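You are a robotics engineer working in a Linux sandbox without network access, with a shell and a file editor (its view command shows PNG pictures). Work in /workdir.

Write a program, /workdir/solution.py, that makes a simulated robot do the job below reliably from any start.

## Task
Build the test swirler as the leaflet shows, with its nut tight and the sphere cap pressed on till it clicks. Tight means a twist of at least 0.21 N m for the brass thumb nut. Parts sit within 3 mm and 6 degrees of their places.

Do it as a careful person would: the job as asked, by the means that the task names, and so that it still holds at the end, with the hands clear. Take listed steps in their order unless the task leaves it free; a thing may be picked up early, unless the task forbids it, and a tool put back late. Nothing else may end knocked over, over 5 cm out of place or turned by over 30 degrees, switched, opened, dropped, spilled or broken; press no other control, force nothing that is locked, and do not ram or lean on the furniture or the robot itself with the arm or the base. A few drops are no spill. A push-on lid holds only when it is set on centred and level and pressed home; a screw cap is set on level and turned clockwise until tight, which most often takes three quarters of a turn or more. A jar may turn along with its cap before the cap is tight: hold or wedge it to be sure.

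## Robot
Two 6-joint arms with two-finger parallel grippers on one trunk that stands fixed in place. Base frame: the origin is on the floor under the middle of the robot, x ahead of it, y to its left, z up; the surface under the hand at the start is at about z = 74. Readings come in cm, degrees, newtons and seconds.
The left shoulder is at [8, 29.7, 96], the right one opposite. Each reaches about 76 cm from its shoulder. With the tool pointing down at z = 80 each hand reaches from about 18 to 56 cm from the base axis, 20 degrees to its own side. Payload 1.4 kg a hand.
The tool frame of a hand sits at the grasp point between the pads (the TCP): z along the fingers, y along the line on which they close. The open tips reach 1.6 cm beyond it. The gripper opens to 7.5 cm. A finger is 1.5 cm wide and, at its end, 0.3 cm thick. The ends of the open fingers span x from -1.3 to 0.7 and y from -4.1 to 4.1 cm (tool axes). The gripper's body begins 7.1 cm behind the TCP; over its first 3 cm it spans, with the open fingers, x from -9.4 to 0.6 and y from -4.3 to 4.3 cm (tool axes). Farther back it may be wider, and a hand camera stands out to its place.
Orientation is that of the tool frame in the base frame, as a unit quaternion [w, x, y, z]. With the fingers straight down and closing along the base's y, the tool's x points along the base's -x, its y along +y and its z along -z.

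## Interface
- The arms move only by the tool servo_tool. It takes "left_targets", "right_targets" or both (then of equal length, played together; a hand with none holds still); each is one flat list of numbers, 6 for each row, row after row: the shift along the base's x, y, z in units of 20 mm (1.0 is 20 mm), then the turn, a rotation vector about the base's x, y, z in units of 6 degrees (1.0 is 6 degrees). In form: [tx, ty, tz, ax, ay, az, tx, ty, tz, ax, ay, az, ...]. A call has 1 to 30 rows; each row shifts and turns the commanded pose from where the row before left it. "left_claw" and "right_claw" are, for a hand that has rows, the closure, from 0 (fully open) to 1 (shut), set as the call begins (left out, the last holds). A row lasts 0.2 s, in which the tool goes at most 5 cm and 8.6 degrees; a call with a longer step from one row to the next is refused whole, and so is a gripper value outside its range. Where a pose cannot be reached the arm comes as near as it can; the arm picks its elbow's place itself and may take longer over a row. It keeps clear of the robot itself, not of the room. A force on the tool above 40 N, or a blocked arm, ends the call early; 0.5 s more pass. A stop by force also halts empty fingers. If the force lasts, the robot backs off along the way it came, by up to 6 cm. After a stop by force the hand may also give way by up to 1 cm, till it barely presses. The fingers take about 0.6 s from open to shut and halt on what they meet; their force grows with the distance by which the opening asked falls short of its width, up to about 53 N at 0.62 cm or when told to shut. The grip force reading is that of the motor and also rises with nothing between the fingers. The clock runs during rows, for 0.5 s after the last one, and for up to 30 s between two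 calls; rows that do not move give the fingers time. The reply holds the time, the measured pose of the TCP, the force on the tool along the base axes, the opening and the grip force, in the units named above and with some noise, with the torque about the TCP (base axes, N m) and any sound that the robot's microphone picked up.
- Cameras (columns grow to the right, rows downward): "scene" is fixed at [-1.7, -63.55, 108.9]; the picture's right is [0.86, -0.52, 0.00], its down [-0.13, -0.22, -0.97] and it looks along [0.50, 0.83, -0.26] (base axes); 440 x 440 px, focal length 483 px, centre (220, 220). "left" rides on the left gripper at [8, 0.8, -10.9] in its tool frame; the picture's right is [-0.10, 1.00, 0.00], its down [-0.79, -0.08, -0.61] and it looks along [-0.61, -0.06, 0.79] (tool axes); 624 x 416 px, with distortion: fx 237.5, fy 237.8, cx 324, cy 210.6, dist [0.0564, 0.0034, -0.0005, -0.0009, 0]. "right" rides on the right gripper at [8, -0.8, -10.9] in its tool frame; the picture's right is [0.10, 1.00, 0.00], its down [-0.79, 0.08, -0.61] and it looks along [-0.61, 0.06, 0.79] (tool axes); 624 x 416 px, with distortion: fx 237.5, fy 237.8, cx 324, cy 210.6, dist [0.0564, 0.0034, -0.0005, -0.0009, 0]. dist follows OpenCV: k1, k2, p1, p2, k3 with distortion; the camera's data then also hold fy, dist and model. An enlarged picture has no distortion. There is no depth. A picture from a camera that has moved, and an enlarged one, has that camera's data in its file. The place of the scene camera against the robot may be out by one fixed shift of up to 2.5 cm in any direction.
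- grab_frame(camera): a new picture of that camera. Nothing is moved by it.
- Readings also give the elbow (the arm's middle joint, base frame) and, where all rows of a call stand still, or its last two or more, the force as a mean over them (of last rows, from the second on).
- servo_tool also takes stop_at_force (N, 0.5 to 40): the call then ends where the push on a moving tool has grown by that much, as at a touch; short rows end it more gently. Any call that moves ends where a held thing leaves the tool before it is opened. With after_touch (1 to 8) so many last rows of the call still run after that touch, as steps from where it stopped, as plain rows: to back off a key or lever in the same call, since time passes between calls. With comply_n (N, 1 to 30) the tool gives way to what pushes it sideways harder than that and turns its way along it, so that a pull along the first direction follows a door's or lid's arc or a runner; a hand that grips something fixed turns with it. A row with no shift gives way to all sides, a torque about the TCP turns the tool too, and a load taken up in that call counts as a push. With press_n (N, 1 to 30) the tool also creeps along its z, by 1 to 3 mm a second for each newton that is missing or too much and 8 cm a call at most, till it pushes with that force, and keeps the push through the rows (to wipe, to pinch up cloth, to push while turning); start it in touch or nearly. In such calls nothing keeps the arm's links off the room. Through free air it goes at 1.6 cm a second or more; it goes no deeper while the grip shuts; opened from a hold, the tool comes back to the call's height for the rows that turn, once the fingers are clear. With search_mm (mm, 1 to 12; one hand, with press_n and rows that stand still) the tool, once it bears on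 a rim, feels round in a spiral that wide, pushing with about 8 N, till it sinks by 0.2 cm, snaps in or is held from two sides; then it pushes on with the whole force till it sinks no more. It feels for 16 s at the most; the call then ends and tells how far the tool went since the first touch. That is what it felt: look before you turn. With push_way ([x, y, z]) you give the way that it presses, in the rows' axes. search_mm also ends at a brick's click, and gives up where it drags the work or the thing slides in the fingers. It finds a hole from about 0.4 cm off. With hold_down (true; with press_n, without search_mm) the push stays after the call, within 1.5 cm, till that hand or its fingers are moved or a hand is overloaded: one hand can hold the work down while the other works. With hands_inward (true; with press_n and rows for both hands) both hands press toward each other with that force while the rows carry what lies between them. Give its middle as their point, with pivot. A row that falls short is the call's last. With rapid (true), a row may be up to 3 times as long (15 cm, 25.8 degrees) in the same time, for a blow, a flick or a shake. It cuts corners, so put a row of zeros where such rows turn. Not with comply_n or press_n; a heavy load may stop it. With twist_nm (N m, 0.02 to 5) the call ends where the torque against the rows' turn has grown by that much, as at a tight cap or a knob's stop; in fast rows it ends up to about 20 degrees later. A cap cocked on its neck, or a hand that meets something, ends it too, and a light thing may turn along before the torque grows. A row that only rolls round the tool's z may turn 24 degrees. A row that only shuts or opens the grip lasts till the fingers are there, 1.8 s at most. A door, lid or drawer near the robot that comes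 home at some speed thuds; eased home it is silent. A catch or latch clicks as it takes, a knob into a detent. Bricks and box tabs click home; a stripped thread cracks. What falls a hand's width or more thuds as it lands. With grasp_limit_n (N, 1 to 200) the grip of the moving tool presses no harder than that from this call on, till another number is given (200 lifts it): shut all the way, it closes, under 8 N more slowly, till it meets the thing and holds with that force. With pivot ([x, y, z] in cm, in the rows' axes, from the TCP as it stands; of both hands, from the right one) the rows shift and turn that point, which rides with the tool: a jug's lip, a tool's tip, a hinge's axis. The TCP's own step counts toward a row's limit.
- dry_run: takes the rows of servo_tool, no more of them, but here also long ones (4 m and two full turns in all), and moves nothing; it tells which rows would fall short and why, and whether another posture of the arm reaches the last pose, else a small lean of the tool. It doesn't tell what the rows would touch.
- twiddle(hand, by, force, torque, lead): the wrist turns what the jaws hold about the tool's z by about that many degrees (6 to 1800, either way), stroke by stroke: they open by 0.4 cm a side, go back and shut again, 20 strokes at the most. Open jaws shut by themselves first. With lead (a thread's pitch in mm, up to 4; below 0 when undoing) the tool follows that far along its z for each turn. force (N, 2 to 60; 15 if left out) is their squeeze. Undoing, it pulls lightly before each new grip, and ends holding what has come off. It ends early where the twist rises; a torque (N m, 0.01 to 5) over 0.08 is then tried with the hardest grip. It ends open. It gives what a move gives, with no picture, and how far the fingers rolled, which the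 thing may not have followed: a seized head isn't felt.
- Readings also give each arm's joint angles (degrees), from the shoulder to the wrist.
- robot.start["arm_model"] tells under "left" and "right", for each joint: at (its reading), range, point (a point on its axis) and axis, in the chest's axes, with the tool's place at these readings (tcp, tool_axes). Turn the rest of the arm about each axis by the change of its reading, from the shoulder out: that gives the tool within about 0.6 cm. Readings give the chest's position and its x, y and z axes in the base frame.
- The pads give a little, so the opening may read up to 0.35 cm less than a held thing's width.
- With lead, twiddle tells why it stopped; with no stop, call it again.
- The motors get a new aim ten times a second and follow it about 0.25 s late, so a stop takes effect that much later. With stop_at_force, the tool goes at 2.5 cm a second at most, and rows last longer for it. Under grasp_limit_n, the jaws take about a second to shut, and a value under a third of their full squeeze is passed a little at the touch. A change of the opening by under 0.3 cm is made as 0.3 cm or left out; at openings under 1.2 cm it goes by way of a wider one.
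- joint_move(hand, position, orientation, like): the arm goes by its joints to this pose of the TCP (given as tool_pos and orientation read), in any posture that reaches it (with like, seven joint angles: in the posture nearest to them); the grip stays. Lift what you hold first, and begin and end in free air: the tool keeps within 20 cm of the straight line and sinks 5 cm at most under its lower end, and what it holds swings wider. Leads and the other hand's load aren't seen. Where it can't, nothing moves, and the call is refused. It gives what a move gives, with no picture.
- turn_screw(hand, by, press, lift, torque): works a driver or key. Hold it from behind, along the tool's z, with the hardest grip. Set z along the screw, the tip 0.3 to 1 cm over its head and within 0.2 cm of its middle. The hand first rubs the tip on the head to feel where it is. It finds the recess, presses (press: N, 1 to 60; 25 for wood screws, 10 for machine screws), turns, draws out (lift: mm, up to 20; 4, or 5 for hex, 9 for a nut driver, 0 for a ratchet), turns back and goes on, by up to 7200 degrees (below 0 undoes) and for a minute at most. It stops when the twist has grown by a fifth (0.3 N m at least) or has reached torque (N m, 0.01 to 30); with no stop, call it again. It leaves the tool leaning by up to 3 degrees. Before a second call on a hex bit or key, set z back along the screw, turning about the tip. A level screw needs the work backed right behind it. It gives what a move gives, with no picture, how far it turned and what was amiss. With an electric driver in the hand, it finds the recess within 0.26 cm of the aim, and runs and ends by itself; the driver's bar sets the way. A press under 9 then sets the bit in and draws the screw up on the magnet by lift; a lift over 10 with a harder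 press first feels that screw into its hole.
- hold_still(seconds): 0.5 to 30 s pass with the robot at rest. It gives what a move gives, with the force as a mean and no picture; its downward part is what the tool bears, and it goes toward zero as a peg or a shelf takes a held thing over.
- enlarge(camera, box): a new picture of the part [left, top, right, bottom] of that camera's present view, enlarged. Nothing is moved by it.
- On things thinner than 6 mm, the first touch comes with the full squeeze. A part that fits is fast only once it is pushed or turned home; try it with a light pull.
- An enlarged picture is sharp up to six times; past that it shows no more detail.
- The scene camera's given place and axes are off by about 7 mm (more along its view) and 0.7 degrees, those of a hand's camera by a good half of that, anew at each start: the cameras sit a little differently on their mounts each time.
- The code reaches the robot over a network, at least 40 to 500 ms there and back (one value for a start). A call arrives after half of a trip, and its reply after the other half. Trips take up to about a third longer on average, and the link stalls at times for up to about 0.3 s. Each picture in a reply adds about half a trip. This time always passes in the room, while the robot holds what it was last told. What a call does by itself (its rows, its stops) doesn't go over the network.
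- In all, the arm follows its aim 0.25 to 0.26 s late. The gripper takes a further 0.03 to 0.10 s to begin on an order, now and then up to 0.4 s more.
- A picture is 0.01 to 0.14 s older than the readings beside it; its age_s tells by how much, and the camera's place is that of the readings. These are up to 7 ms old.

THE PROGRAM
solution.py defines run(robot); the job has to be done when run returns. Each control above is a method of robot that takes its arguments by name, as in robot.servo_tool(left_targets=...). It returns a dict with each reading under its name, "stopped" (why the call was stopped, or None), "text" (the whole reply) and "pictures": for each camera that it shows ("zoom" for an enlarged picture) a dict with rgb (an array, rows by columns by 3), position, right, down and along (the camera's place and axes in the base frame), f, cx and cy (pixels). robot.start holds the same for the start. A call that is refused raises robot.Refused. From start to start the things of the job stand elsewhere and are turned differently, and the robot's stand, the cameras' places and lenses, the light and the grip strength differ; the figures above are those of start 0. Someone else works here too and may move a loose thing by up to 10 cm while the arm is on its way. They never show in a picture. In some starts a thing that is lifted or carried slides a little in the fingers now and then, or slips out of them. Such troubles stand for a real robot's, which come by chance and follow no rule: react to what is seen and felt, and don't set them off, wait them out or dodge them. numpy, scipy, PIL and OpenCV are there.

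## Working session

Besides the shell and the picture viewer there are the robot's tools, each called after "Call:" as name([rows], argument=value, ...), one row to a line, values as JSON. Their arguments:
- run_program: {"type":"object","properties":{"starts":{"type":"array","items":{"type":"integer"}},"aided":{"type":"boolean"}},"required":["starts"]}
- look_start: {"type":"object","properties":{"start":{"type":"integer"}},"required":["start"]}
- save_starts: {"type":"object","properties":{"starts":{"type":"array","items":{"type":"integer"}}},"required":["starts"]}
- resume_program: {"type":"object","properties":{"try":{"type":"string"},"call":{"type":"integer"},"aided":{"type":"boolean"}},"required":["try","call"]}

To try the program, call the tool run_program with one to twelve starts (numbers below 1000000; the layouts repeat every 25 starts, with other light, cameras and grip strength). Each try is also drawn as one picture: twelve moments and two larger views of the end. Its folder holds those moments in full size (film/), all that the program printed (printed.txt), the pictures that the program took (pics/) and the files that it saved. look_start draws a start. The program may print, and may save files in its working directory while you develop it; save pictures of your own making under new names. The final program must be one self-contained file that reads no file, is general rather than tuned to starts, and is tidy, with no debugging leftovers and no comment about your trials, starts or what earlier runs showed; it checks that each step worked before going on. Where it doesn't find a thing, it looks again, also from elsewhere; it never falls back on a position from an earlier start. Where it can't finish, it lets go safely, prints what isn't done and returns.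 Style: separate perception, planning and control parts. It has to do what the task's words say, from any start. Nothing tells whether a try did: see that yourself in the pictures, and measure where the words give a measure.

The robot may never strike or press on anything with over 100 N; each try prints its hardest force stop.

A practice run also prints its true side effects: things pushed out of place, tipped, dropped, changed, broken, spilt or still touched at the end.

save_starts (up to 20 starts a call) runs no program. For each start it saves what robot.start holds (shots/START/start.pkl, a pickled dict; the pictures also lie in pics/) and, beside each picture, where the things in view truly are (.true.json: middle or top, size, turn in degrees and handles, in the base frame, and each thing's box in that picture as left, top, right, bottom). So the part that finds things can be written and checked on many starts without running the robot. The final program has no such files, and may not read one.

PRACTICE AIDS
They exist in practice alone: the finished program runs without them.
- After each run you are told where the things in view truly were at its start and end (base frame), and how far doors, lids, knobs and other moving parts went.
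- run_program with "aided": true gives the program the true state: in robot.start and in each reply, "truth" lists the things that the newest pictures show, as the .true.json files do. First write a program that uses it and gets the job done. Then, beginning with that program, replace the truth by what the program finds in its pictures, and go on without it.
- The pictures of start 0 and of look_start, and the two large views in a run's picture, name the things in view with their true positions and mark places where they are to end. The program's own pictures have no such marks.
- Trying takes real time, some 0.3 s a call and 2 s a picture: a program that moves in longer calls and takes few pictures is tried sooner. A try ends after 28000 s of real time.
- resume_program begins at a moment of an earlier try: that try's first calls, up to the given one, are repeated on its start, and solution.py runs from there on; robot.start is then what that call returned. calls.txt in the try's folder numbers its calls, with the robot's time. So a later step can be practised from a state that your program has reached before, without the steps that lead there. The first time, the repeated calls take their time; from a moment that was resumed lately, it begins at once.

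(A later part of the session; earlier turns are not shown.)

```bash
cd /workdir; cat src/i_eyes.py src/i_search.py
```

```text
# =============================================================================
# Perception: measuring things from close by
# =============================================================================

class Eyes:
    GOOD, SURE = 0.45, 0.55  # shares of a shape's edges that have to be found
    SEAT_DOUBT = (0.2, 0.2, 0.3, 2, 2, 1.5)

    def __init__(self, world, calibration):
        self.world, self.calibration = world, calibration

    def close_up(self, arm, thing, slack, sinking=0.0):
        points = apply(thing.pose, thing.kind.points)
        return arm.picture(np.vstack([points + unit(points - thing.middle) * slack, points - sinking * UP]))

    def view(self, arm):
        """A whole picture, sorted by colour."""
        picture, tool = arm.picture(), arm.pose
        hidden = [apply(tool @ T, part.corners) for part, T, _ in hand_shape(arm.gap).members]
        hidden += [apply(thing.pose, thing.kind.points) for thing in self.world.carried_by(arm)]
        return View(picture, arm.hand, arm.read, hidden)

    def survey(self, views):
        for view in views:
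            view.picture.camera = self.calibration.camera(view.hand, view.read)
        return Survey(views)

    def clues(self, arm, spot, radius):
        known = [(thing.kind.shape, thing.pose) for thing in self.world.things if norm(thing.middle - spot) < 30]
        return Clues(arm.picture(spot + ring(radius, 0, 5)[:, :3]), self.view(arm),
                     Group([(hand_shape(arm.gap), arm.pose)] + known), spot)

    def fingers(self, arm, doubt):
        """Learns from the fingers how the camera sits on the hand."""
        picture = arm.picture(apply(arm.pose, list(itertools.product([0], (-4.5, 4.5), (-3, 3)))))
        picture.camera = self.calibration.mount(arm.hand)
        sight = -unit(picture.camera[:3, 3]) * doubt[2]
        fit = max((Fit(picture, finger_edges(arm.gap), shift(*sight * k), doubt) for k in (0, -0.7, 0.7, -1.4, 1.4)),
                  key=lambda fit: fit.support)
        shown(picture, fit, 'fingers', to_step(fit.pose))
        return fit.support > 0.65 and self.calibration.learn_fingers(
            arm.hand, inv(picture.camera) @ fit.pose, fit.information)

    def sight_plate(self, arm, rough, anew=False):
        """Learns from the plate where the camera is; anew, also where the plate is."""
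        plate = self.world.plate
        picture = self.close_up(arm, plate, 4 if rough else 1)
        if rough:
            fit = self.fit(arm, picture, [plate], plate.pose, (2, 2, 1, 2.5, 2.5, 4), range(-15, 16, 10))
        else:
            fit = self.fit(arm, picture, [plate], plate.pose, (0.5, 0.5, 0.5, 1, 1, 1.5))
        if fit.support < self.SURE:
            return not rough and self.sight_plate(arm, True)
        if anew:
            self.calibration.put_plate(fit.pose)
        learnt = self.calibration.learn_plate(arm.hand, arm.read, inv(picture.camera) @ fit.pose, fit.information)
        plate.put(self.calibration.plate())
        return learnt

    def covers(self, arm, picture, own):
        """What may stand between the camera and these things."""
        eye, near = picture.camera[:3, 3], []
        sight = own[0].middle - eye
        for other in self.world.things:
            share = np.clip((other.middle - eye) @ sight / (sight @ sight), 0, 1)
            if other not in own and (norm(eye + share * sight - other.middle)
                                     < other.kind.reach + own[0].kind.reach):
                near.append((other.kind.shape, other.pose))
        return Group([(hand_shape(arm.gap + 0.25), arm.pose)] + near)

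    @staticmethod
    def body(things, frame):
        return Group([(thing.kind.shape, inv(frame) @ thing.pose) for thing in things])

    def fit(self, arm, picture, own, frame, doubt, turns=(0,), spots=((0, 0),)):
        """Fits some things as one body; doubt and the turns and spots to begin at count in the given frame."""
        shape, covers = self.body(own, frame), self.covers(arm, picture, own)
        best = max((Fit(picture, shape, frame @ shift(*spot) @ turn(z=angle), doubt, covers)
                    for spot in spots for angle in turns), key=lambda fit: fit.support)
        best.motion = best.pose @ inv(frame)
        shown(picture, best, own[0].kind.name, best.step)
        return best

    def standing(self, arm, thing, picture=None, without=None, doubt=(0.6, 0.6, 0.2, 0.4, 0.4, 2), **beginnings):
        """A loose thing as it is seen from here; None if it isn't about where it was."""
        picture = picture or self.close_up(arm, thing, 1.5)
        own = [part for part in [thing] + self.world.carried_by(thing) if part is not without]
        frame = shift(*thing.middle[:2], TABLE)
        if thing.kind.off_balance(thing.pose) > 1:
            doubt = np.maximum(doubt, (0, 0, 0, 3, 3, 3))
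        fit = self.fit(arm, picture, own, frame, doubt, **beginnings)
        if fit.support < self.GOOD:
            return None
        seen = fit.motion @ thing.pose
        level = shift(*fit.pose[:2, 3], TABLE) @ turn(z=heading(fit.pose[:3, 0]))
        thing.put(level @ inv(frame) @ thing.pose)
        return seen

    def identify(self, arm, thing):
        """Tells whether a thing is truly about where a survey put it, and how it is turned."""
        if thing.kind is PLATE:
            turns = range(0, 360 if self.world.carried_by(thing) else 40, 10)
        else:
            turns = (0,) if thing.kind.round(thing.pose) else (0, -10, 10, 180, 170, 190)
        picture = self.close_up(arm, thing, 2.5)
        return self.standing(arm, thing, picture, doubt=(1, 1, 0.2, 0.4, 0.4, 4), turns=turns) is not None

    def trace(self, arm, host):
        """Follows the plate or the rack to where it may have been pushed."""
        own, frame = [host] + self.world.carried_by(host), shift(*host.middle[:2], TABLE)
        fit = self.fit(arm, self.close_up(arm, host, 10), own, frame, (2, 2, 0.01, 0.01, 0.01, 8),
                       spots=list(itertools.product(range(-8, 9, 4), repeat=2)))
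        host.put(fit.motion @ host.pose)

    def locate(self, arm, thing):
        """Like standing, but also for a thing in a host."""
        if thing.host is None:
            return self.standing(arm, thing)
        seen = self.standing(arm, thing.host, self.close_up(arm, thing, 3.5))
        return None if seen is None else seen @ thing.local

    def held(self, arm, thing):
        """A thing's pose in the tool's frame, as far as the camera tells it; a clear slide is remembered."""
        picture = self.close_up(arm, thing, 1.0, sinking=1.5)
        sight = PAD * UP - self.calibration.mount(arm.hand)[:3, 3]
        frame = arm.pose @ shift(z=PAD) @ turn(y=heading(sight[[2, 0]]))
        shape, covers = self.body([thing], frame), self.covers(arm, picture, [thing])
        method = EdgeOnFit if thing.kind is VANE and arm.gap < 1 else GripFit
        stayed = method(picture, shape, frame, covers)
        slid = max([method(picture, shape, guess, covers)
                    for guess in stayed.slid_guesses(unit(-frame[2, :3] * [1, 0, 1]))] + [stayed],
                   key=lambda fit: fit.support)
        fit = slid if slid.support > max(1.25 * stayed.support, method.GOOD) else stayed
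        note('  options', stayed.support, slid.support, to_step(inv(frame) @ slid.pose))
        shown(picture, fit, 'held ' + thing.kind.name, difference(frame, fit.pose))
        seen = fit.pose @ inv(frame) @ thing.pose if fit.support > method.GOOD else thing.pose
        if fit is not stayed:
            thing.put(seen, arm)
        return inv(arm.pose) @ seen

    def seated(self, arm, thing):
        """The fit of a thing against its host, from where it was put; None if one of them isn't seen."""
        picture = self.close_up(arm, thing, 3.5)
        host = self.standing(arm, thing.host, picture, without=thing)
        if host is None:
            return None
        picture.camera = thing.host.pose @ inv(host) @ picture.camera
        fit = self.fit(arm, picture, [thing], thing.pose, self.SEAT_DOUBT)
        return fit if fit.support >= self.GOOD else None


# =============================================================================
# Perception: finding a part that lies anyhow
# =============================================================================

class Clues:
    """The edges in a picture that no known thing accounts for, sorted by the way they run."""

    WAYS = 12
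    SLACK = 0.22  # how far a known edge may show from its place

    def __init__(self, picture, view, known, spot):
        """view: the whole picture from the same place. known: the shape of all known things."""
        self.picture, self.view, self.known, self.scale = picture, view, known, picture.scale(spot)
        self.eye = picture.camera[:3, 3]
        slopes = [np.clip(20 * slope / picture.noise, -3e4, 3e4).astype(np.int16) for slope in picture.slopes]
        edges = (cv2.Canny(*slopes, 100, 180, L2gradient=True) > 0) & (norm(picture.grain, axis=2) > 0.45)
        way = np.arctan2(picture.grain[..., 1], picture.grain[..., 0]) * self.WAYS / (2 * np.pi)
        drawn = np.zeros((self.WAYS,) + edges.shape, bool)
        drawn[self.indices(known.edges(self.eye, 2 / self.scale))] = True
        for k, some in enumerate(drawn):
            edges &= (abs(wrap(way - k, self.WAYS)) > 2) | (self.away(some) > self.SLACK)
        self.edges = edges
        self.distances = np.stack([self.away(edges & (abs(wrap(way - k, self.WAYS)) < 1.3))
                                   for k in range(self.WAYS)])
        self.distances[:, [0, -1]] = self.distances[:, :, [0, -1]] = 9

    def away(self, pixels):
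        return cv2.distanceTransform((~pixels).astype(np.uint8), cv2.DIST_L2, 3).clip(0, 999) / self.scale

    def indices(self, samples):
        """The way, the row and the column of edge samples."""
        pixels = self.picture.pixels(samples[..., :3])
        dx, dy = np.moveaxis(self.picture.pixels(samples[..., :3] + 0.01 * samples[..., 3:]) - pixels, -1, 0)
        columns, rows = np.moveaxis(np.clip(pixels + 0.5, 0, self.picture.size - 1).astype(int), -1, 0)
        return np.round(np.arctan2(dx, -dy) * self.WAYS / np.pi).astype(int) % self.WAYS, rows, columns

    def match(self, samples, tolerance):
        """For each edge sample, from 0 to 1: whether it lies on a clue."""
        return 1 / (1 + (self.distances[self.indices(samples)] / tolerance) ** 2)

    def open(self, points):
        return self.picture.shows(self.picture.pixels(points)) & ~self.known.hides(self.eye, points)

    def tinted(self, kind, points):
        return np.isin(self.view.names[self.view.look(points)[1]], [View.NAMES.index(name) for name in kind.tints])

    def promise(self, kind, points):
        """How well the clues and the colour round some points would suit a part's middle."""
        blurred = cv2.GaussianBlur(self.edges.astype(np.float32), (0, 0), 0.6 * kind.reach * self.scale)
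        density = blurred[self.indices(np.c_[points, 0 * points])[1:]] * self.scale * kind.reach
        return ((0.1 + np.minimum(density, 1) * self.picture.shows(self.picture.pixels(points)))
                * (0.3 + self.tinted(kind, points)))


class Search:
    """Draws poses by chance where there are clues, and improves ever fewer of them."""

    SIGHTS = Rotation.random(400, random_state=0).apply(UP)
    ROUNDS = ((3000, 12, 0.3), (600, 40, 0.22), (200, 60, 0.16), (80, 80, 0.12))  # poses, tries, tolerance
    DOUBT = np.repeat([0.2, 4], 3)
    UNMODELLED = np.repeat([0.15, 0.3], 3)

    def __init__(self, kind, clues, world):
        self.kind, self.clues, self.world = kind, clues, world
        self.random = np.random.default_rng(0)
        self.shape = Group([(kind.shape, shift(*-kind.middle))])  # all poses here are those of its middle
        self.points = self.random.permutation(kind.points - kind.middle)
        outlines = [self.shape.edges(25 * sight, max(0.2, kind.reach / 14)) for sight in self.SIGHTS]
        self.outlines = np.array([edges[np.linspace(0, len(edges) - 1, 60).astype(int)] for edges in outlines])

    def near(self, spot, radius, hunches):
        """How sure (0 to 1) the likeliest pose near a spot is, and that pose; hunches are poses to try as well."""
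        poses = self.first_draw(spot, radius, 120000)
        scores = self.scores(poses, 0.4, 4)
        for count, tries, tolerance in self.ROUNDS:
            poses = self.best(poses, scores, count, 0.4)
            for size in (1.3 * tolerance, 0.6 * tolerance):
                poses, scores = self.improved(poses, tries, size, tolerance)
        guesses = [*self.best(poses, scores, 10, 1.0), *(T @ shift(*self.kind.middle) for T in hunches)]
        found = [self.fitted(T) for T in guesses]
        note('  found', *[x for s, T in sorted(found, key=lambda p: -p[0])[:3] for x in (s, T[:3, 3], lean(T))])
        for _ in range(2):
            found = [self.fitted(max(found, key=lambda pair: pair[0])[1])]
        return found[0][0], found[0][1] @ shift(*-self.kind.middle)

    def first_draw(self, spot, radius, count):
        """Half of the poses are as the part would lie on a level top, half are turned anyhow."""
        points = self.random.uniform(-1, 1, (4 * count, 3)) * [radius, radius, 7] + (*spot[:2], TABLE + 7)
        likely = (np.prod([clues.promise(self.kind, points) for clues in self.clues], 0) ** 1.5
                  * np.exp((TABLE - points[:, 2]) / 5) * (1e-6 + self.world.surroundings.may_hold(points)))
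        poses = np.tile(np.eye(4), (count, 1, 1))
        poses[:, :3, 3] = self.random.choice(points, count, p=likely / likely.sum())
        poses[:, :3, :3] = Rotation.random(count, random_state=0).as_matrix()
        headings = Rotation.from_rotvec(self.random.uniform(0, 7, (count // 2, 1)) * UP).as_matrix()
        poses[1::2, :3, :3] = headings @ self.random.choice(np.array(self.kind.lies), count // 2)[:, :3, :3]
        return poses

    def scores(self, poses, tolerance, every):
        if len(poses) > 10000:
            return np.hstack([self.scores(some, tolerance, every) for some in np.array_split(poses, 20)])
        back, middles, total = poses[:, :3, :3].transpose(0, 2, 1), poses[:, None, :3, 3], 0
        for clues in self.clues:
            sights = (back * (clues.eye - middles)).sum(2)
            outlines = self.outlines[(sights @ self.SIGHTS.T).argmax(1), ::every]
            samples = np.dstack([outlines[..., :3] @ back + middles, outlines[..., 3:] @ back])
            total += clues.match(samples, tolerance).mean(1)
        return total * np.interp(self.kind.off_balance(poses), (3, 12), (1.12, 1))

    def improved(self, poses, tries, size, tolerance):
        """For each pose the best of some tries near it, and its score."""
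        steps = self.random.normal(size=(len(poses), tries, 6)) * size * (np.arange(tries) / tries)[:, None] ** 0.5
        tried = np.repeat(poses[:, None], tries, 1)
        turns = Rotation.from_rotvec(steps[..., 3:].reshape(-1, 3) / (0.8 * self.kind.reach)).as_matrix()
        tried[..., :3, :3] = turns.reshape(-1, tries, 3, 3) @ tried[..., :3, :3]
        tried[..., :3, 3] += steps[..., :3]
        scores = self.scores(tried.reshape(-1, 4, 4), tolerance, 1 + (tolerance > 0.2)).reshape(-1, tries)
        return tried[np.arange(len(poses)), scores.argmax(1)], scores.max(1)

    def plausible(self, poses, slack):
        """Less than 1 for poses that float, lie inside something, or lean against nothing."""
        points = self.points[:10 ** 6 // len(poses)] @ poses[:, :3, :3].transpose(0, 2, 1) + poses[:, None, :3, 3]
        things, table = self.world.distance(points), points[..., 2].min(1) - TABLE
        unpropped = (self.kind.off_balance(poses) > 25 * slack) & (things.min(1) > slack)
        return (np.interp(abs(np.minimum(things.min(1).clip(0), table)), (slack, slack + 1), (1, 0.5))
                * np.interp((things < 0).mean(1), (0.35, 0.7), (1, 0.3)) * np.where(unpropped, 0.7, 1)
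                * np.where(self.world.surroundings.may_hold(poses[:, :3, 3]), 1, 0.6))

    def best(self, poses, scores, count, apart):
        """The best poses that are unlike each other."""
        order = np.argsort(-scores)[:3 * count + 100]
        poses = poses[order[np.argsort(-scores[order] * self.plausible(poses[order], 0.5))]]
        marks = np.hstack([poses[:, :3, 3], poses[:, :3, 2] * self.kind.reach])
        neighbours, left = cKDTree(marks).query_ball_point(marks, apart), np.ones(len(poses), bool)
        for i, others in enumerate(neighbours):
            if left[i]:
                left[[j for j in others if j > i]] = False
        return poses[left][:count]

    def fitted(self, guess):
        """Fits a guess to each picture; gives how sure it is, and the pose that suits all pictures."""
        fits = [Fit(clues.picture, self.shape, guess, self.DOUBT, clues.known) for clues in self.clues]
        matches, tints = [], [[0]]
        for clues, fit in zip(self.clues, fits):
            samples = placed(fit.pose, self.shape.edges(apply(inv(fit.pose), clues.eye), 0.2))
            matches.append(np.where(clues.open(samples[:, :3]), clues.match(samples, 0.1), 0.35))
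            points = apply(fit.pose, 0.85 * self.points)
            tints.append(clues.tinted(self.kind, points[clues.open(points)]))
        T = guess @ from_step(fused(fits, self.DOUBT, self.UNMODELLED))
        return np.hstack(matches).mean() * min(np.hstack(tints).mean() / 0.6, 1) * self.plausible(T[None], 0.35)[0], T
```

```bash
cd /workdir; cat src/k_plan.py
```

```text
# =============================================================================
# Planning: clearance, routes, and how to take a part from one place to another
# =============================================================================

def straight(A, B, stride=2.0):
    """Poses along the straight line from A to B, without A."""
    step = difference(A, B)
    count = int(np.ceil(max(norm(step[:3]) / stride, norm(step[3:]) / 7, 1e-6)))
    return [moved(A, step * k / count) for k in range(1, count + 1)]


def points_of(things, frame):
    """Points on the surfaces of some things, in the given frame."""
    return np.vstack([np.zeros((0, 3))] + [apply(inv(frame) @ thing.pose, thing.kind.points) for thing in things])


class World:
    """The kit's things and their surroundings, as obstacles."""

    FAR = 3.0

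    def __init__(self):
        self.things = [Thing(kind) for kind in (PLATE, RACK, HUB, SHROUD, PLUG, COLLAR, NUT, CAP)]
        self.plate, self.rack = self.things[:2]
        for slot in RACK_SLOTS:
            self.things.append(Thing(VANE))
            self.things[-1].put(self.rack.pose @ slot @ SUNK, self.rack)
        self.surroundings = Surroundings()
        self.leeway = 0.0  # how much of the safe margin to the surroundings is given up

    def all(self, kind):
        return [thing for thing in self.things if thing.kind is kind]

    def missing(self):
        return [thing for thing in self.things if thing.missing]

    def carried_by(self, host):
        """All that goes where the host goes."""
        direct = [thing for thing in self.things if thing.host is host]
        return direct + [other for thing in direct for other in self.carried_by(thing)]

    def vacant(self, host, kind):
        """The seats of the plate or the slots of the rack that are free for this kind, in the host's frame."""
        places = kind.seats if host is self.plate else [slot @ SUNK for slot in RACK_SLOTS if kind is VANE]
        filled = [apply(thing.local, kind.middle) for thing in self.all(kind) if thing.host is host]
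        return [place for place in places
                if all(norm(apply(place, kind.middle) - middle) > 1.2 for middle in filled)]

    def homes(self, thing):
        """The hosts and poses in which a missing thing may sit; the cap sits only where it has clicked."""
        homes = [(thing.last_host, thing.last_pose)] if isinstance(thing.last_host, Thing) else []
        return homes + [(host, host.pose @ place) for host in (self.plate, self.rack)
                        for place in self.vacant(host, thing.kind) if thing.kind is not CAP]

    def lodge(self, thing, place):
        """Enters a thing that has been found, in a host if it sits in one."""
        home = [(T, host) for host, T in self.homes(thing) if thing.kind.apart(T, place) < 0.5]
        thing.put(*(home[0] if home else [thing.kind.settled(place)]))

    @contextmanager
    def supposing(self, thing, place):
        """Lets a thing be somewhere else for a while."""
        before = thing.host, thing.local
        thing.put(place)
        try:
            yield
        finally:
            thing.host, thing.local = before

    def room_on_table(self, spots, without):
        """From each spot to the nearest outline of a thing or of the free table."""
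        outlines = np.vstack([apply(thing.pose, thing.kind.points)[:, :2] for thing in self.things
                              if thing.host is None and thing not in without])
        return np.minimum(cKDTree(outlines).query(spots)[0], self.surroundings.room_on_table(spots))

    def unclaimed(self, spot):
        """Whether nothing that is known stands at a spot on the table."""
        return (self.surroundings.may_hold(spot)
                and all(thing.kind.shape.distance(apply(inv(thing.pose), spot + 0.5 * UP)) > 0
                        and norm((thing.middle - spot)[:2]) > 0.7 * thing.kind.radius
                        for thing in self.things if thing.host is None))

    def distance(self, points, without=()):
        """From each point to the nearest thing, up to FAR."""
        flat = points.reshape(-1, 3)
        low, high = flat.min(0), flat.max(0)
        nearest = np.minimum(self.surroundings.distance(flat) + self.leeway, self.FAR)
        for thing in self.things:
            if thing in without:
                continue
            middle, reach = thing.middle, thing.kind.reach + self.FAR
            if norm(np.clip(middle, low, high) - middle) < reach:
                near = np.flatnonzero(((flat - middle) ** 2).sum(1) < reach ** 2)
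                found = thing.kind.shape.distance(apply(inv(thing.pose), flat[near]))
                nearest[near] = np.minimum(nearest[near], found)
        return nearest.reshape(points.shape[:-1])

    def clearance(self, tools, points, margins=0.0, without=()):
        """For each tool pose: the room between its points and the things, and the table."""
        tools = np.asarray(tools)
        spread = points @ tools[:, :3, :3].transpose(0, 2, 1) + tools[:, None, :3, 3]
        return ((self.distance(spread, without) - margins).min(1),
                (spread[..., 2] - TABLE - margins).min(1))


Transfer = namedtuple('Transfer', 'cost hand thing grip opening key')


class Target:
    """Places for a part, in a host's frame or else on the table; travel is the guided way into them."""

    def __init__(self, kind, host, places, spinning=True):
        self.host, self.spinning, self.travel = host, spinning, kind.travel if host else 0
        self.places = np.reshape([place @ S for place in places for S in kind.symmetries[:None if spinning else 1]],
                                 (-1, 4, 4))
        self.costs = {}  # of placing, as far as they are worked out, by hand and grip

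    @property
    def poses(self):
        return self.host.pose @ self.places if self.host else self.places


def grip_on(arm, thing):
    return Grip(inv(thing.local), arm.gap, 0)


class Planner:
    JOINT_ROOM = 3.0
    ROOM = 1.5  # kept round the hand on its way
    APPROACH = 3.5  # the hand comes straight down from this high
    HOVER = 1.5  # a part is lined up this high over the mouth of its seat
    OPENING, TIGHT_OPENING, LETTING_GO = 1.4, 0.8, 0.8  # the gap beyond a part's width
    HAND_COSTS = {'left': 0.0, 'right': 0.5}
    HAND_HULL = hull_of(hand_points(0.5))
    AT_HOME = box((-13, 30), (-9, 9), (-40, 3))  # the space that a waiting arm takes, in its tool's frame

    def __init__(self, world, calibration):
        self.world, self.calibration = world, calibration
        self.random = np.random.default_rng(0)
        self.setbacks = Counter()  # of the transfers that have gone wrong, by their keys

    def joint_room(self, hand, tools):
        return self.calibration.chains[hand].margin(self.calibration.joints(hand, tools))

    def home(self, hand):
        """Where an arm waits; the right one, which does less of the work, swings well aside."""
        swing = turn(z=-30 if hand == 'right' else 0)
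        return shift(*self.calibration.chains[hand].base) @ swing @ shift(19, 0, 98) @ POINTING_DOWN

    def room_to_other_arm(self, hand, tools, points):
        back = inv(self.home(other_hand(hand))) @ np.asarray(tools)
        return self.AT_HOME.distance(points @ back[:, :3, :3].transpose(0, 2, 1) + back[:, None, :3, 3]).min(1)

    def room(self, hand, tools, points, margins, without=()):
        """For each tool pose: how far its points are from all else, the other arm at home included."""
        return np.min([self.room_to_other_arm(hand, tools, points),
                       *self.world.clearance(tools, points, margins, without)], 0)

    def viewpoints(self, hand, target, points, margins, without=()):
        """Free poses, drawn by chance, from which the hand's camera sees a point; the nearest first."""
        eyes = self.random.uniform((18, -36, 98), (56, 36, 113), (2500, 3))
        eyes = eyes[np.argsort(norm(eyes - target, axis=1))[:700]]
        ahead = heading(target[:2] - self.calibration.chains[hand].base)
        tools = np.array([aimed(eye, target, ahead + self.random.uniform(-100, 100)) for eye in eyes])
        tools = tools[self.joint_room(hand, tools) > 8]
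        tools = tools[(tools[:, 2] @ np.c_[points, np.ones(len(points))].T).min(1) > AIRSPACE[2] + 2]
        if len(tools) == 0:
            return tools
        return tools[self.room(hand, tools, points[::2], margins[::2], without) > 1]

    def varied(self, hand, tools, count):
        """Some of the poses, with joint angles as unlike as can be; a middling one first."""
        q = self.calibration.joints(hand, tools) / [1, 1, 1, 1, 1, 3]
        chosen = [np.argmin(norm(q - q.mean(0), axis=1))]
        while len(chosen) < count:
            chosen.append(np.argmax(norm(q[:, None] - q[chosen], axis=2).min(1)))
        return tools[chosen[:1] + sorted(chosen[1:], key=lambda i: q[i, 5])]

    def spread(self, hand, tools, spot, count):
        """Some of the poses, from which a spot is seen from sides as unlike as can be; the first one first."""
        sights, chosen = unit((tools @ self.calibration.mount(hand))[:, :3, 3] - spot), [0]
        while len(chosen) < count:
            chosen.append(np.argmax(norm(sights[:, None] - sights[chosen], axis=2).min(1)))
        return tools[chosen]

    def stroke(self, hand, tool, gap, without):
        """The longest free clockwise turn of an upright tool: its first and last angle from the given pose."""
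        angles = np.arange(360, -361, -4)
        tools = np.array([tool @ turn(z=-angle) for angle in angles])
        free = ((self.joint_room(hand, tools) > self.JOINT_ROOM)
                & (self.joint_room(hand, raised(tools, self.APPROACH)) > 0)
                & (self.room(hand, tools, hand_points(gap), HAND_MARGINS, without) > 0.1))
        runs = label(free)[0]
        if not runs.any():
            return None
        longest = angles[runs == np.bincount(runs[free]).argmax()]
        return longest[0], longest[-1]

    def posture_costs(self, hand, tools, rise):
        """How awkward each tool pose is; infinite if it, or the way up from it, is out of reach."""
        room = np.minimum(self.joint_room(hand, tools), self.joint_room(hand, raised(tools, rise)))
        roll = np.nan_to_num(self.calibration.joints(hand, tools)[..., 5])
        slant = np.degrees(np.arccos(np.clip(-tools[..., 2, 2], -1, 1)))
        cost = (slant / 50 + (np.maximum(slant - 45, 0) / 25) ** 2 + 3 * abs(tools[..., 2, 1])
                + np.maximum(15 - room, 0) / 12 + abs(roll) / 300)
        return np.where((room > self.JOINT_ROOM) & (lowest_point(tools, self.HAND_HULL) > TABLE - 0.4), cost, np.inf)

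    def way_out(self, thing):
        """How far a part is lifted straight up when it is taken; off the rod, if it is on it."""
        plate = self.world.plate
        on_rod = thing is not plate and norm((thing.middle - plate.middle)[:2]) < thing.kind.radius / 2
        return max(self.APPROACH, on_rod * (TABLE + ROD_TOP + self.HOVER - lowest_point(thing.pose, thing.kind.points)))

    def best_pose(self, hand, tools, rise, gap, without, least=0.08):
        """The cost and index of the best of some tool poses, to be left straight upward."""
        costs, best = self.posture_costs(hand, tools, rise), (np.inf, None)
        heights = np.linspace(0, rise, 2 + int(rise / 3))
        for i in np.argsort(costs):
            if costs[i] >= best[0]:
                break
            way = [raised(tools[i], h) for h in heights]
            things, table = self.world.clearance(way, hand_points(gap), HAND_MARGINS, without)
            if (min(things.min(), table.min()) > least
                    and self.room_to_other_arm(hand, way, PALM_POINTS).min() > self.ROOM):
                best = min(best, (costs[i] + 1.5 * max(0, 1 - things.min()) ** 2, i), key=lambda b: b[0])
        return best

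    def placing(self, hand, thing, grip, target, least=0.08):
        """The cost of the best place in the target for a part held so, and that place."""
        cost, i = self.best_pose(hand, target.poses @ grip.pose, target.travel + self.HOVER,
                                 grip.width + self.LETTING_GO, [thing] + self.world.carried_by(thing), least)
        return cost, None if i is None else target.places[i]

    def placing_cost(self, hand, thing, grip, target):
        name = hand, grip.pose.tobytes()
        if name not in target.costs:
            target.costs[name] = self.placing(hand, thing, grip, target)[0]
        return target.costs[name]

    def options(self, things, target):
        """Each hand, thing and grip that might serve: the least that it can cost, first, and its fixed part."""
        kind, bounds = things[0].kind, {}
        for thing, hand in itertools.product(things, HANDS):
            grips, spins = kind.grips_at(thing.pose), kind.symmetries
            if not target.spinning:
                grips, spins = [grip._replace(pose=S @ grip.pose) for grip in grips for S in spins], spins[:1]
            tools = thing.pose @ spins @ np.reshape([grip.pose for grip in grips], (-1, 1, 4, 4))
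            for grip, taking in zip(grips, self.posture_costs(hand, tools, self.way_out(thing)).min(1)):
                if taking < np.inf:
                    name, key = (hand, grip.pose.tobytes()), (hand, thing, grip.width, round(lean(grip.pose)))
                    if name not in bounds:
                        bounds[name] = self.posture_costs(
                            hand, target.poses @ grip.pose, target.travel + self.HOVER).min(initial=np.inf)
                    fixed = grip.cost + self.HAND_COSTS[hand] + self.setbacks[key]
                    yield fixed + taking + bounds[name], fixed, grip, spins, key

    def transfer(self, things, target, below=np.inf):
        """The best way to take one of the things into the target in one grip; None if none costs below this."""
        best = None
        for least, fixed, grip, spins, key in sorted(self.options(things, target), key=lambda option: option[0]):
            hand, thing = key[:2]
            if least >= below:
                break
            for opening in (self.OPENING, self.TIGHT_OPENING):
                cost = fixed + self.placing_cost(hand, thing, grip, target) + 2 * (self.OPENING - opening)
                if cost < below:
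                    taking, i = self.best_pose(hand, thing.pose @ spins @ grip.pose, self.way_out(thing),
                                               grip.width + opening, [thing])
                    if cost + taking < below:
                        below = cost + taking
                        best = Transfer(below, hand, thing, grip._replace(pose=spins[i] @ grip.pose), opening, key)
        return best

    def prospects(self, thing, places, target):
        """For a part that lies alike at each of some places: the least that a transfer into the target costs."""
        costs = np.full(len(places), np.inf)
        for hand, grip in itertools.product(HANDS, thing.kind.grips_at(places[0])):
            fixed = grip.cost + self.HAND_COSTS[hand] + self.placing_cost(hand, thing, grip, target)
            if fixed < np.inf:
                tools = np.array(places)[:, None] @ thing.kind.symmetries @ grip.pose
                costs = np.minimum(costs, fixed + self.posture_costs(hand, tools, self.APPROACH).min(1))
        return costs

    def peering(self, hand, hover, gap, thing, host):
        """Free poses near hover from which the camera sees the host past the thing in the hand; the best first."""
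        offsets = np.array([(0, 0, 0), (0, 0, -1.5)] + [
            turn(z=angle)[:3, :3] @ (away, 0, drop)
            for away in (4, 7, 10, 13, 17) for angle in range(0, 360, 30) for drop in (0, -4, -8)])
        marks = points_of([host] + self.world.carried_by(host), np.eye(4))
        marks = marks[norm((marks - hover[:3, 3])[:, :2], axis=1) < 10][::17]
        covers = Group([(hand_shape(gap), np.eye(4)), (thing.kind.shape, thing.local)])
        points = np.vstack([hand_points(gap), apply(thing.local, thing.kind.points)])
        camera, given = self.calibration.mount(hand), []

        def merit(offset):
            local = apply(inv(shift(*offset) @ hover), marks)
            ahead = apply(inv(camera), local)
            seen = (abs(ahead[:, :2]) < ahead[:, 2:] * [1.1, 0.8]).all(1) & ~covers.hides(camera[:3, 3], local)
            return min(seen.mean(), 0.45) - norm(offset) / 150

        reached = self.joint_room(hand, np.array([shift(*offset) @ hover for offset in offsets])) > 1
        for offset in sorted(offsets[reached], key=merit, reverse=True):
            tool = shift(*offset) @ hover
            if (all(norm(offset - other) > 5 for other in given)
                    and (not offset[:2].any() or self.room(hand, [tool], points, 0, [thing])[0] > self.ROOM)):
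                note('  peering', merit(offset), offset)
                given.append(offset)
                yield tool

    def sweep(self, hand, A, B):
        """Poses on the way from A to B with all joints turning evenly, without A."""
        chain = self.calibration.chains[hand]
        q0, q1 = chain.joints(A), chain.joints(B)
        fine = [chain.forward(q) for q in np.linspace(q0, q1, 5)]
        steps = np.array([difference(a, b) for a, b in zip(fine, fine[1:])])
        count = int(np.ceil(4 * max(norm(steps[:, :3], axis=1).max() / 2.5,
                                    norm(steps[:, 3:], axis=1).max() / 7, 1e-6)))
        return [chain.forward(q) for q in np.linspace(q0, q1, count + 1)[1:-1]] + [B]

    def lifted(self, hand, T, height):
        """T brought to a height, or as near it as the arm gets by drawing in toward its base."""
        inward = np.r_[unit(self.calibration.chains[hand].base - T[:2, 3]), 0]
        shares, backs = np.meshgrid((1, 0.75, 0.5, 0.25, 0), range(16), indexing='ij')
        options = np.tile(T, (shares.size, 1, 1))
        options[:, :3, 3] += np.outer(backs, inward) + np.outer(shares, UP) * (height - T[2, 3])
        reached = np.flatnonzero(self.joint_room(hand, options) > 1)
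        return options[reached[0]] if len(reached) else T

    def ways(self, hand, start, goal):
        """The corners of ways to try: arches, and detours by a place where the tool changes its height."""
        chain, lifted = self.calibration.chains[hand], partial(self.lifted, hand)
        low, high = start[2, 3], goal[2, 3]
        heights = [(max(low, high) + rise,) * 2 for rise in (0, 2, 4, 7, 10, 13, 16)]
        ways = [[start, lifted(start, first), lifted(goal, last), goal] for first, last in heights]
        heights += [(low + a, high + b) for a, b in itertools.product((0, 2.5, 5), repeat=2)]
        for first, last in heights:
            leave, arrive = lifted(start, first), lifted(goal, last)
            for _ in range(16):
                share = min(self.random.uniform(0, 1.6), 1)
                via = chain.forward((1 - share) * chain.joints(start) + share * chain.joints(goal))
                via = moved(via, self.random.normal(size=6) * [7, 7, 0, 3, 3, 12])
                ways.append([start, leave, lifted(via, first), lifted(via, last), arrive, goal])
        return [np.array(way) for way in ways if self.joint_room(hand, np.array(way[1:-1])).min() > -1]

    def way_cost(self, corners, loaded):
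        """A way's length; with a load, also how far that would fall, the more so near the table's borders."""
        steps = norm([difference(A, B) / [1, 1, 1, 8, 8, 8] for A, B in zip(corners, corners[1:])], axis=1)
        middles = (corners[1:, :3, 3] + corners[:-1, :3, 3]) / 2
        exposure = 1 + 3 * np.exp(-self.world.surroundings.room_on_table(middles) / 8)
        return steps @ (1 + loaded * exposure * ((middles[:, 2] - TABLE) / 7) ** 2)

    def route(self, hand, start, goal, gap, load):
        """Rows for a free way between two poses, slow where it is tight; None if there is none."""
        bodies = [(hand_points(gap), HAND_MARGINS)] + [(points_of(load, start), 0.0)] * bool(load)

        def room(tools):
            return np.stack([self.room(hand, tools, *body, load) for body in bodies], 1)

        def lack(tools, found):
            """By how much the room falls short; near the ends, no more is asked than there is at them."""
            away = np.stack([norm(tools[:, :3, 3] - T[:3, 3], axis=1) for T in (start, goal)], 1)[..., None]
            wanted = np.minimum((ends - 0.15 + 0.1 * np.maximum(away - 7, 0)).min(1), self.ROOM)
            return (wanted - found).max() if found.min() > min(ends.min() - 0.15, 0.3) else np.inf

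        ends, best, least = room([start, goal]), None, 1.0
        for corners in sorted(self.ways(hand, start, goal), key=partial(self.way_cost, loaded=bool(load))):
            if lack(corners[1:-1], room(corners[1:-1])) >= least:
                continue
            tools = [T for A, B in zip(corners, corners[1:]) if norm(difference(A, B)) > 1e-3
                     for T in self.sweep(hand, A, B)] or [goal]
            if lack(np.array(tools[::3]), room(tools[::3])) >= least:
                continue
            fine = np.array([T for A, B in zip([start] + tools, tools) for T in (between(A, B, 0.5), B)])
            found = room(fine)
            if lack(fine, found) < least:
                tight = minimum_filter1d(found.min(1), 5) < 0.9 * self.ROOM
                best, least = list(fine[tight | (np.arange(len(fine)) % 2 == 1)]), lack(fine, found)
                if least <= 0:
                    break
        note('  route', least, len(best or ()))
        return best


def aimed(eye, target, facing):
    """A tool pose whose camera, at eye, sees the target clear of the fingers."""
    z = unit(np.subtract(target, eye))
    y = unit(np.cross(z, turn(z=facing)[:3, :3] @ [-1, 0, 0]))
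    return pose(np.stack([np.cross(y, z), y, z], 1), eye) @ turn(y=16) @ shift(-8, 0, 10.9)
```

```bash
cd /workdir; cat src/l_strategy.py src/m_control.py
```

```text
# =============================================================================
# Planning: which move comes next
# =============================================================================

Move = namedtuple('Move', 'transfer target')


def on_table(spots, kind, lies, every=30):
    """The poses of a part that lies so at some spots, in all headings."""
    return [shift(*spot, TABLE) @ turn(z=angle) @ lie for spot in spots
            for lie in lies for angle in ([0] if kind.round(lie) else range(0, 360, every))]


class Strategy:
    EASY = 2.2  # a transfer that costs more is worth a move that prepares it
    GAIN = 0.7  # by how much such a move has to make it cheaper
    SPOTS = np.array(list(itertools.product(np.arange(26.0, 60), np.arange(-26.0, 42))))
    PLAIN_GRIP = VANE.grips[1][0]  # upright, by the faces

    def __init__(self, world, planner):
        self.world, self.planner, self.plate = world, planner, world.plate

    def loose(self, kind):
        return [thing for thing in self.world.all(kind) if thing.host is not self.plate]

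    def strays(self):
        return [vane for vane in self.world.all(VANE) if vane.host is None]

    def vacant(self, host, thing):
        """The places of a host that are vacant for a thing, without those that another, fallen vane is near."""
        strays = [vane for vane in self.strays() if vane is not thing]
        return [place for place in self.world.vacant(host, thing.kind) if all(
            norm((host.pose @ place)[:2, 3] - vane.middle[:2]) > self.nearness(vane, vane) for vane in strays)]

    def places_in(self, host, thing):
        return Target(thing.kind, host, self.vacant(host, thing))

    @staticmethod
    def nearness(thing, other):
        """Within this distance, another part may keep the fingers from a part."""
        return thing.kind.reach + other.kind.radius + 1.5

    def move(self, things, *targets, below=np.inf):
        """The cheapest move of one of the things into one of the targets."""
        best = None
        for target in targets:
            transfer = self.planner.transfer(things, target, below)
            if transfer:
                best, below = Move(transfer, target), transfer.cost
        return best

    def next_move(self, kind):
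        """The move that puts a part of this kind on the plate, or that prepares for it."""
        if kind is not VANE:
            thing = self.loose(kind)[0]
            return (self.settle_plate() or self.deliver(thing, self.plate)
                    or self.tip_up(thing) or self.uncover(thing))
        for vane in self.strays():
            move = self.deliver(vane, self.plate, self.world.rack) or self.uncover(vane)
            if move:
                return move
        vanes = [vane for vane in self.loose(VANE) if vane.host]
        return vanes and (self.settle_plate() or self.prepared(
            self.move(vanes, self.places_in(self.plate, vanes[0])), partial(self.help_vanes, vanes)))

    def prepared(self, direct, prepare):
        """The direct move, unless it is hard and another one can make it easier."""
        cost = direct.transfer.cost if direct else np.inf
        return (cost > self.EASY and prepare(cost - self.GAIN)) or direct

    def deliver(self, thing, *hosts):
        targets = [self.places_in(host, thing) for host in hosts]
        return self.prepared(self.move([thing], *targets), partial(self.relay, thing, targets))

    def relay(self, thing, targets, to_beat):
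        """Takes a part to a spot on the table from which a target is easier to reach."""
        kind, spots, options = thing.kind, self.free_spots(thing)[:60], []
        for lie in kind.rests:
            places = on_table(spots, kind, [lie])
            bounds = np.min([self.planner.prospects(thing, places, target) for target in targets], 0)
            options += [(bound, place) for bound, place in zip(bounds, places) if bound < to_beat]
        best, least = None, to_beat + 2.5
        for bound, place in sorted(options, key=lambda option: option[0])[:250]:
            there = self.move([thing], Target(kind, None, [place]), below=least - bound)
            if there:
                with self.world.supposing(thing, place):
                    onward = self.move([thing], *targets, below=min(to_beat, least - there.transfer.cost))
                if onward:
                    best, least = there, there.transfer.cost + onward.transfer.cost
        return best

    def tip_up(self, thing):
        """Sets a part that has fallen over down at a handy spot, as nearly upright as one grip allows."""
        kind, spots = thing.kind, self.free_spots(thing)[:24:2]
        for angle in range(0, 181, 12):
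            move = self.move([thing], Target(kind, None, on_table(spots, kind, [kind.laid(turn(y=angle))])))
            if move:
                return move
        return None

    def uncover(self, thing):
        """Takes away a neighbour of a part that the fingers can't get at."""
        neighbours = [other for other in self.world.things if other is not thing and other.kind in ORDER
                      and norm((other.middle - thing.middle)[:2]) < self.nearness(thing, other)]
        for other in sorted(neighbours, key=lambda other: norm(other.middle - thing.middle)):
            if other.host is None:
                move = self.set_aside(other, thing.middle[:2])
            else:
                hosts = [self.world.rack] + [self.plate] * (other.host is not self.plate)
                move = thing.kind is other.kind and self.move([other], *[self.places_in(host, other) for host in hosts])
            if move:
                return move
        return None

    def free_spots(self, thing, reserved=None):
        """Places on the table with room for a thing and the hand round it, the handiest first."""
        grid = self.SPOTS
        room = self.world.room_on_table(grid, [thing]) - thing.kind.radius
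        if reserved is not None:
            room = np.minimum(room, norm(grid - reserved, axis=1) - PLATE.radius - thing.kind.radius)
        reach = np.max([norm(grid - chain.base, axis=1) for chain in self.planner.calibration.chains.values()], 0)
        cost = np.maximum(reach - 42, 0) / 5 + np.maximum(5 - room, 0)
        spots = np.zeros((0, 2))
        for i in np.argsort(cost):
            if room[i] > 0.8 and (norm(grid[i] - spots, axis=1) > 4).all():
                spots = np.vstack([spots, grid[i]])
        return spots

    def set_aside(self, thing, reserved):
        """Takes a part out of the way, well clear of a spot."""
        for spot in self.free_spots(thing, reserved)[:10]:
            move = self.move([thing], Target(thing.kind, None, on_table([spot], thing.kind, thing.kind.rests[:1])))
            if move:
                return move
        return None

    def put_away(self, arm, thing):
        """Where a part that is in the hand can be left; None if there is no such place."""
        kind, spots = thing.kind, self.free_spots(thing)[:30]
        targets = [self.places_in(self.world.rack, thing)] + [
            Target(kind, None, on_table([spot], kind, lies)) for lies in (kind.rests, kind.lies) for spot in spots]
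        for target in targets:
            if self.planner.placing(arm.hand, thing, grip_on(arm, thing), target)[1] is not None:
                return target
        return None

    def work_costs(self, spots):
        """How bad spots are for the plate, by the left arm's reach and its room to turn above them."""
        reach = norm(spots - self.planner.calibration.chains['left'].base, axis=-1)
        overhead = self.world.surroundings.distance(np.c_[spots, np.full(len(spots), TABLE + 24)])
        return np.maximum(reach - 42, 0) + np.maximum(32 - reach, 0) + np.maximum(15 - overhead, 0)

    def settle_plate(self):
        """A move toward having the plate at a good spot for the work; None if it is at one."""
        plate, here = self.plate, self.plate.pose[:2, 3]
        if self.work_costs(here[None])[0] < 2.5:
            return None
        small = [thing for thing in self.world.things if thing.host is None and thing.kind in ORDER]
        spots = self.SPOTS[self.work_costs(self.SPOTS) < 1.5]
        spots = spots[self.world.room_on_table(spots, [plate] + small) > PLATE.radius + 1.2]
        gaps = np.array([norm(spots - thing.middle[:2], axis=1) - thing.kind.radius - PLATE.radius
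                         for thing in small] + [np.full(len(spots), 9.0)])
        room = np.minimum(self.world.room_on_table(spots, [plate] + small) - PLATE.radius,
                          np.where(gaps > 1, gaps, 9).min(0))
        costs = (self.work_costs(spots) + 4 * (gaps <= 1).sum(0) + np.maximum(3 - room, 0)
                 + norm(spots - here, axis=1) / 20)
        for i in np.argsort(costs)[:30:3]:
            target = Target(PLATE, None, [shift(*spots[i], TABLE)])
            blockers = [thing for thing, gap in zip(small, gaps[:, i]) if gap <= 1]
            move = self.set_aside(blockers[0], spots[i]) if blockers else self.move([plate], target)
            if move:
                return move
        return None

    def plain_cost(self, vane):
        return self.planner.best_pose('left', vane.pose @ VANE.symmetries @ self.PLAIN_GRIP.pose, Planner.APPROACH,
                                      self.PLAIN_GRIP.width + Planner.OPENING, [vane])[0]

    def help_vanes(self, vanes, to_beat):
        """Turns the plate if a vane is handy, else takes a vane to a handier slot of the rack."""
        handiest = min(vanes, key=self.plain_cost)
        if self.plain_cost(handiest) < 1.2:
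            return self.turn_plate(handiest, to_beat)
        rack, options = self.world.rack, []
        for slot in self.vacant(rack, handiest):
            with self.world.supposing(handiest, rack.pose @ slot):
                options.append((self.plain_cost(handiest), slot))
        handy = [slot for cost, slot in options if cost < min(1.2, min(c for c, _ in options) + 0.2)]
        return self.move(vanes, Target(VANE, rack, handy))

    def turn_plate(self, vane, to_beat):
        """Turns the plate so that most of its vacant slots are easy to reach."""
        plate, vacant, options = self.plate, self.world.vacant(self.plate, VANE), []
        if any(norm(stray.middle - plate.middle) < PLATE.reach + VANE.reach for stray in self.strays()):
            return None
        for angle in range(-180, 180, 20):
            place = plate.pose @ turn(z=angle)
            with self.world.supposing(plate, place):
                costs = [self.planner.placing('left', vane, self.PLAIN_GRIP, Target(VANE, plate, [seat]))[0]
                         for seat in vacant]
            if min(costs) + self.plain_cost(vane) < min(to_beat, self.EASY):
                options.append((np.minimum(costs, 3).sum() + abs(angle) / 400, place))
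        for _, place in sorted(options, key=lambda option: option[0]):
            move = self.move([plate], Target(PLATE, None, [place], spinning=False))
            if move:
                return move
        return None


# =============================================================================
# Control: one arm, moved in true poses
# =============================================================================

class Trouble(Exception):
    """A step didn't work."""


def mislaid(thing, what):
    """The trouble of a thing that isn't where it was believed to be; it counts as missing from now on."""
    thing.lose()
    return Trouble(what % thing.kind.name)


def pose_read(readings, hand):
    w, x, y, z = readings[hand + '_orientation']
    return pose(Rotation.from_quat([x, y, z, w]).as_matrix(), readings[hand + '_tool_pos'])


def camera_read(data):
    u, _, v = np.linalg.svd(np.stack([data['right'], data['down'], data['along']], 1))
    return pose(u @ v, data['position'])


class Arm:
    ROW_UNITS = np.array([2, 2, 2, 6, 6, 6])

    def __init__(self, robot, hand, calibration):
        self.robot, self.hand, self.calibration = robot, hand, calibration
        self.reply = robot.start
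        self.read = self.aim = pose_read(self.reply, hand)
        self.heard = ''
        self.lift = 0.0  # N, upward: what the command is set to exert
        self.touching = False  # whether the tool may be held off its aim by what it touches
        self.grasp = 0.0  # the gap at which the fingers have shut on something

    @property
    def pose(self):
        """The tool's true pose."""
        return self.calibration.tool(self.hand, self.read)

    @property
    def meant(self):
        """Where the tool would be if it touched nothing."""
        return self.calibration.tool(self.hand, self.aim) if self.touching else self.pose

    @property
    def gap(self):
        return self.reply[self.hand + '_finger_gap']

    @property
    def squeezing(self):
        return self.reply[self.hand + '_finger_force'] > 15

    @property
    def twist(self):
        """N m against a clockwise turn about the vertical."""
        return self.reply[self.hand + '_ft_torque'][2]

    def joint_room(self, tools):
        return self.calibration.chains[self.hand].margin(self.calibration.joints(self.hand, np.array(tools)))

    def call(self, name, **arguments):
        try:
            self.reply = getattr(self.robot, name)(**arguments)
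        except self.robot.Refused as refusal:
            raise Trouble('the robot refused a call: %s' % refusal)
        self.heard += self.reply.get('heard', '')
        self.read = self.aim = pose_read(self.reply, self.hand)
        return self.reply

    def follow(self, tools, rest=2, gap=None, lift=None, touching=False, **options):
        """Runs through the poses, a row each, and tells whether it got to the end."""
        chain = self.calibration.chains[self.hand]
        only_friction = norm(difference(self.aim, self.read)[:3]) < 0.3
        if tools and (self.joint_room(tools) < -2).any():
            raise Trouble('a pose is out of reach of the %s arm' % self.hand)
        reads = [between(self.aim, self.read, 0 if self.touching else 0.6 if only_friction else 1)]
        reads += [self.calibration.reading(self.hand, T) for T in tools]
        lifts = np.linspace(self.lift, self.lift if lift is None else lift, len(reads))
        commands = [chain.straining(T, force * UP) for T, force in zip(reads, lifts)]
        rows = [difference(A, B) / self.ROW_UNITS for A, B in zip(commands, commands[1:])]
        rows += [np.zeros(6)] * rest
        if gap is not None:
            options[self.hand + '_claw'] = float(np.clip(1 - gap / FULL_GAP, 0, 1))
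        for first in range(0, len(rows), 30):
            options[self.hand + '_targets'] = np.ravel(rows[first:first + 30]).tolist()
            stopped = self.call('servo_tool', **options)['stopped'] or ''
            if self.grasp and (self.gap < self.grasp / 2 or 'left the tool' in stopped):
                self.grasp, self.lift, self.touching = 0.0, 0.0, False
                raise Trouble('a part has slipped out of the %s hand' % self.hand)
            if stopped:
                note('STOP', stopped[:60])
                self.lift, self.touching = 0.0, False
                return False
        self.aim, self.lift, self.touching = reads[-1], lifts[-1], touching
        return True

    def glide(self, goal, stride=1.0, **options):
        return self.follow(straight(self.meant, goal, stride), **options)

    def strain(self, lift):
        """Stays in place and takes up an upward force; a negative one presses down."""
        return self.follow([self.meant] * (2 + int(abs(lift - self.lift) / 3)), lift=lift, touching=self.touching)

    def settle(self, goal, tolerance=0.06):
        """Works off the sideways lag that the joints' friction leaves."""
        for _ in range(4):
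            miss = difference(self.pose, goal)
            if norm(miss * [1, 1, 0, 0.1, 0.1, 0.1]) < tolerance:
                return
            self.glide(raised(goal, -miss[2]), 0.5)

    def open(self, gap):
        self.grasp = 0.0
        self.follow([], rest=3, gap=gap, touching=self.touching)

    def shut(self):
        self.follow([], rest=6, gap=0, touching=self.touching)
        self.grasp = self.gap

    def picture(self, points=None):
        """A picture from this hand's camera: whole, or enlarged round some points."""
        if points is None:
            data = self.robot.grab_frame(camera=self.hand)['pictures'][self.hand]
        else:
            whole = Picture(self.robot.start['pictures'][self.hand],
                            self.calibration.camera(self.hand, self.read))
            data = self.robot.enlarge(camera=self.hand, box=whole.frame_round(points))['pictures']['zoom']
        return Picture(data, self.calibration.camera(self.hand, self.read))
```

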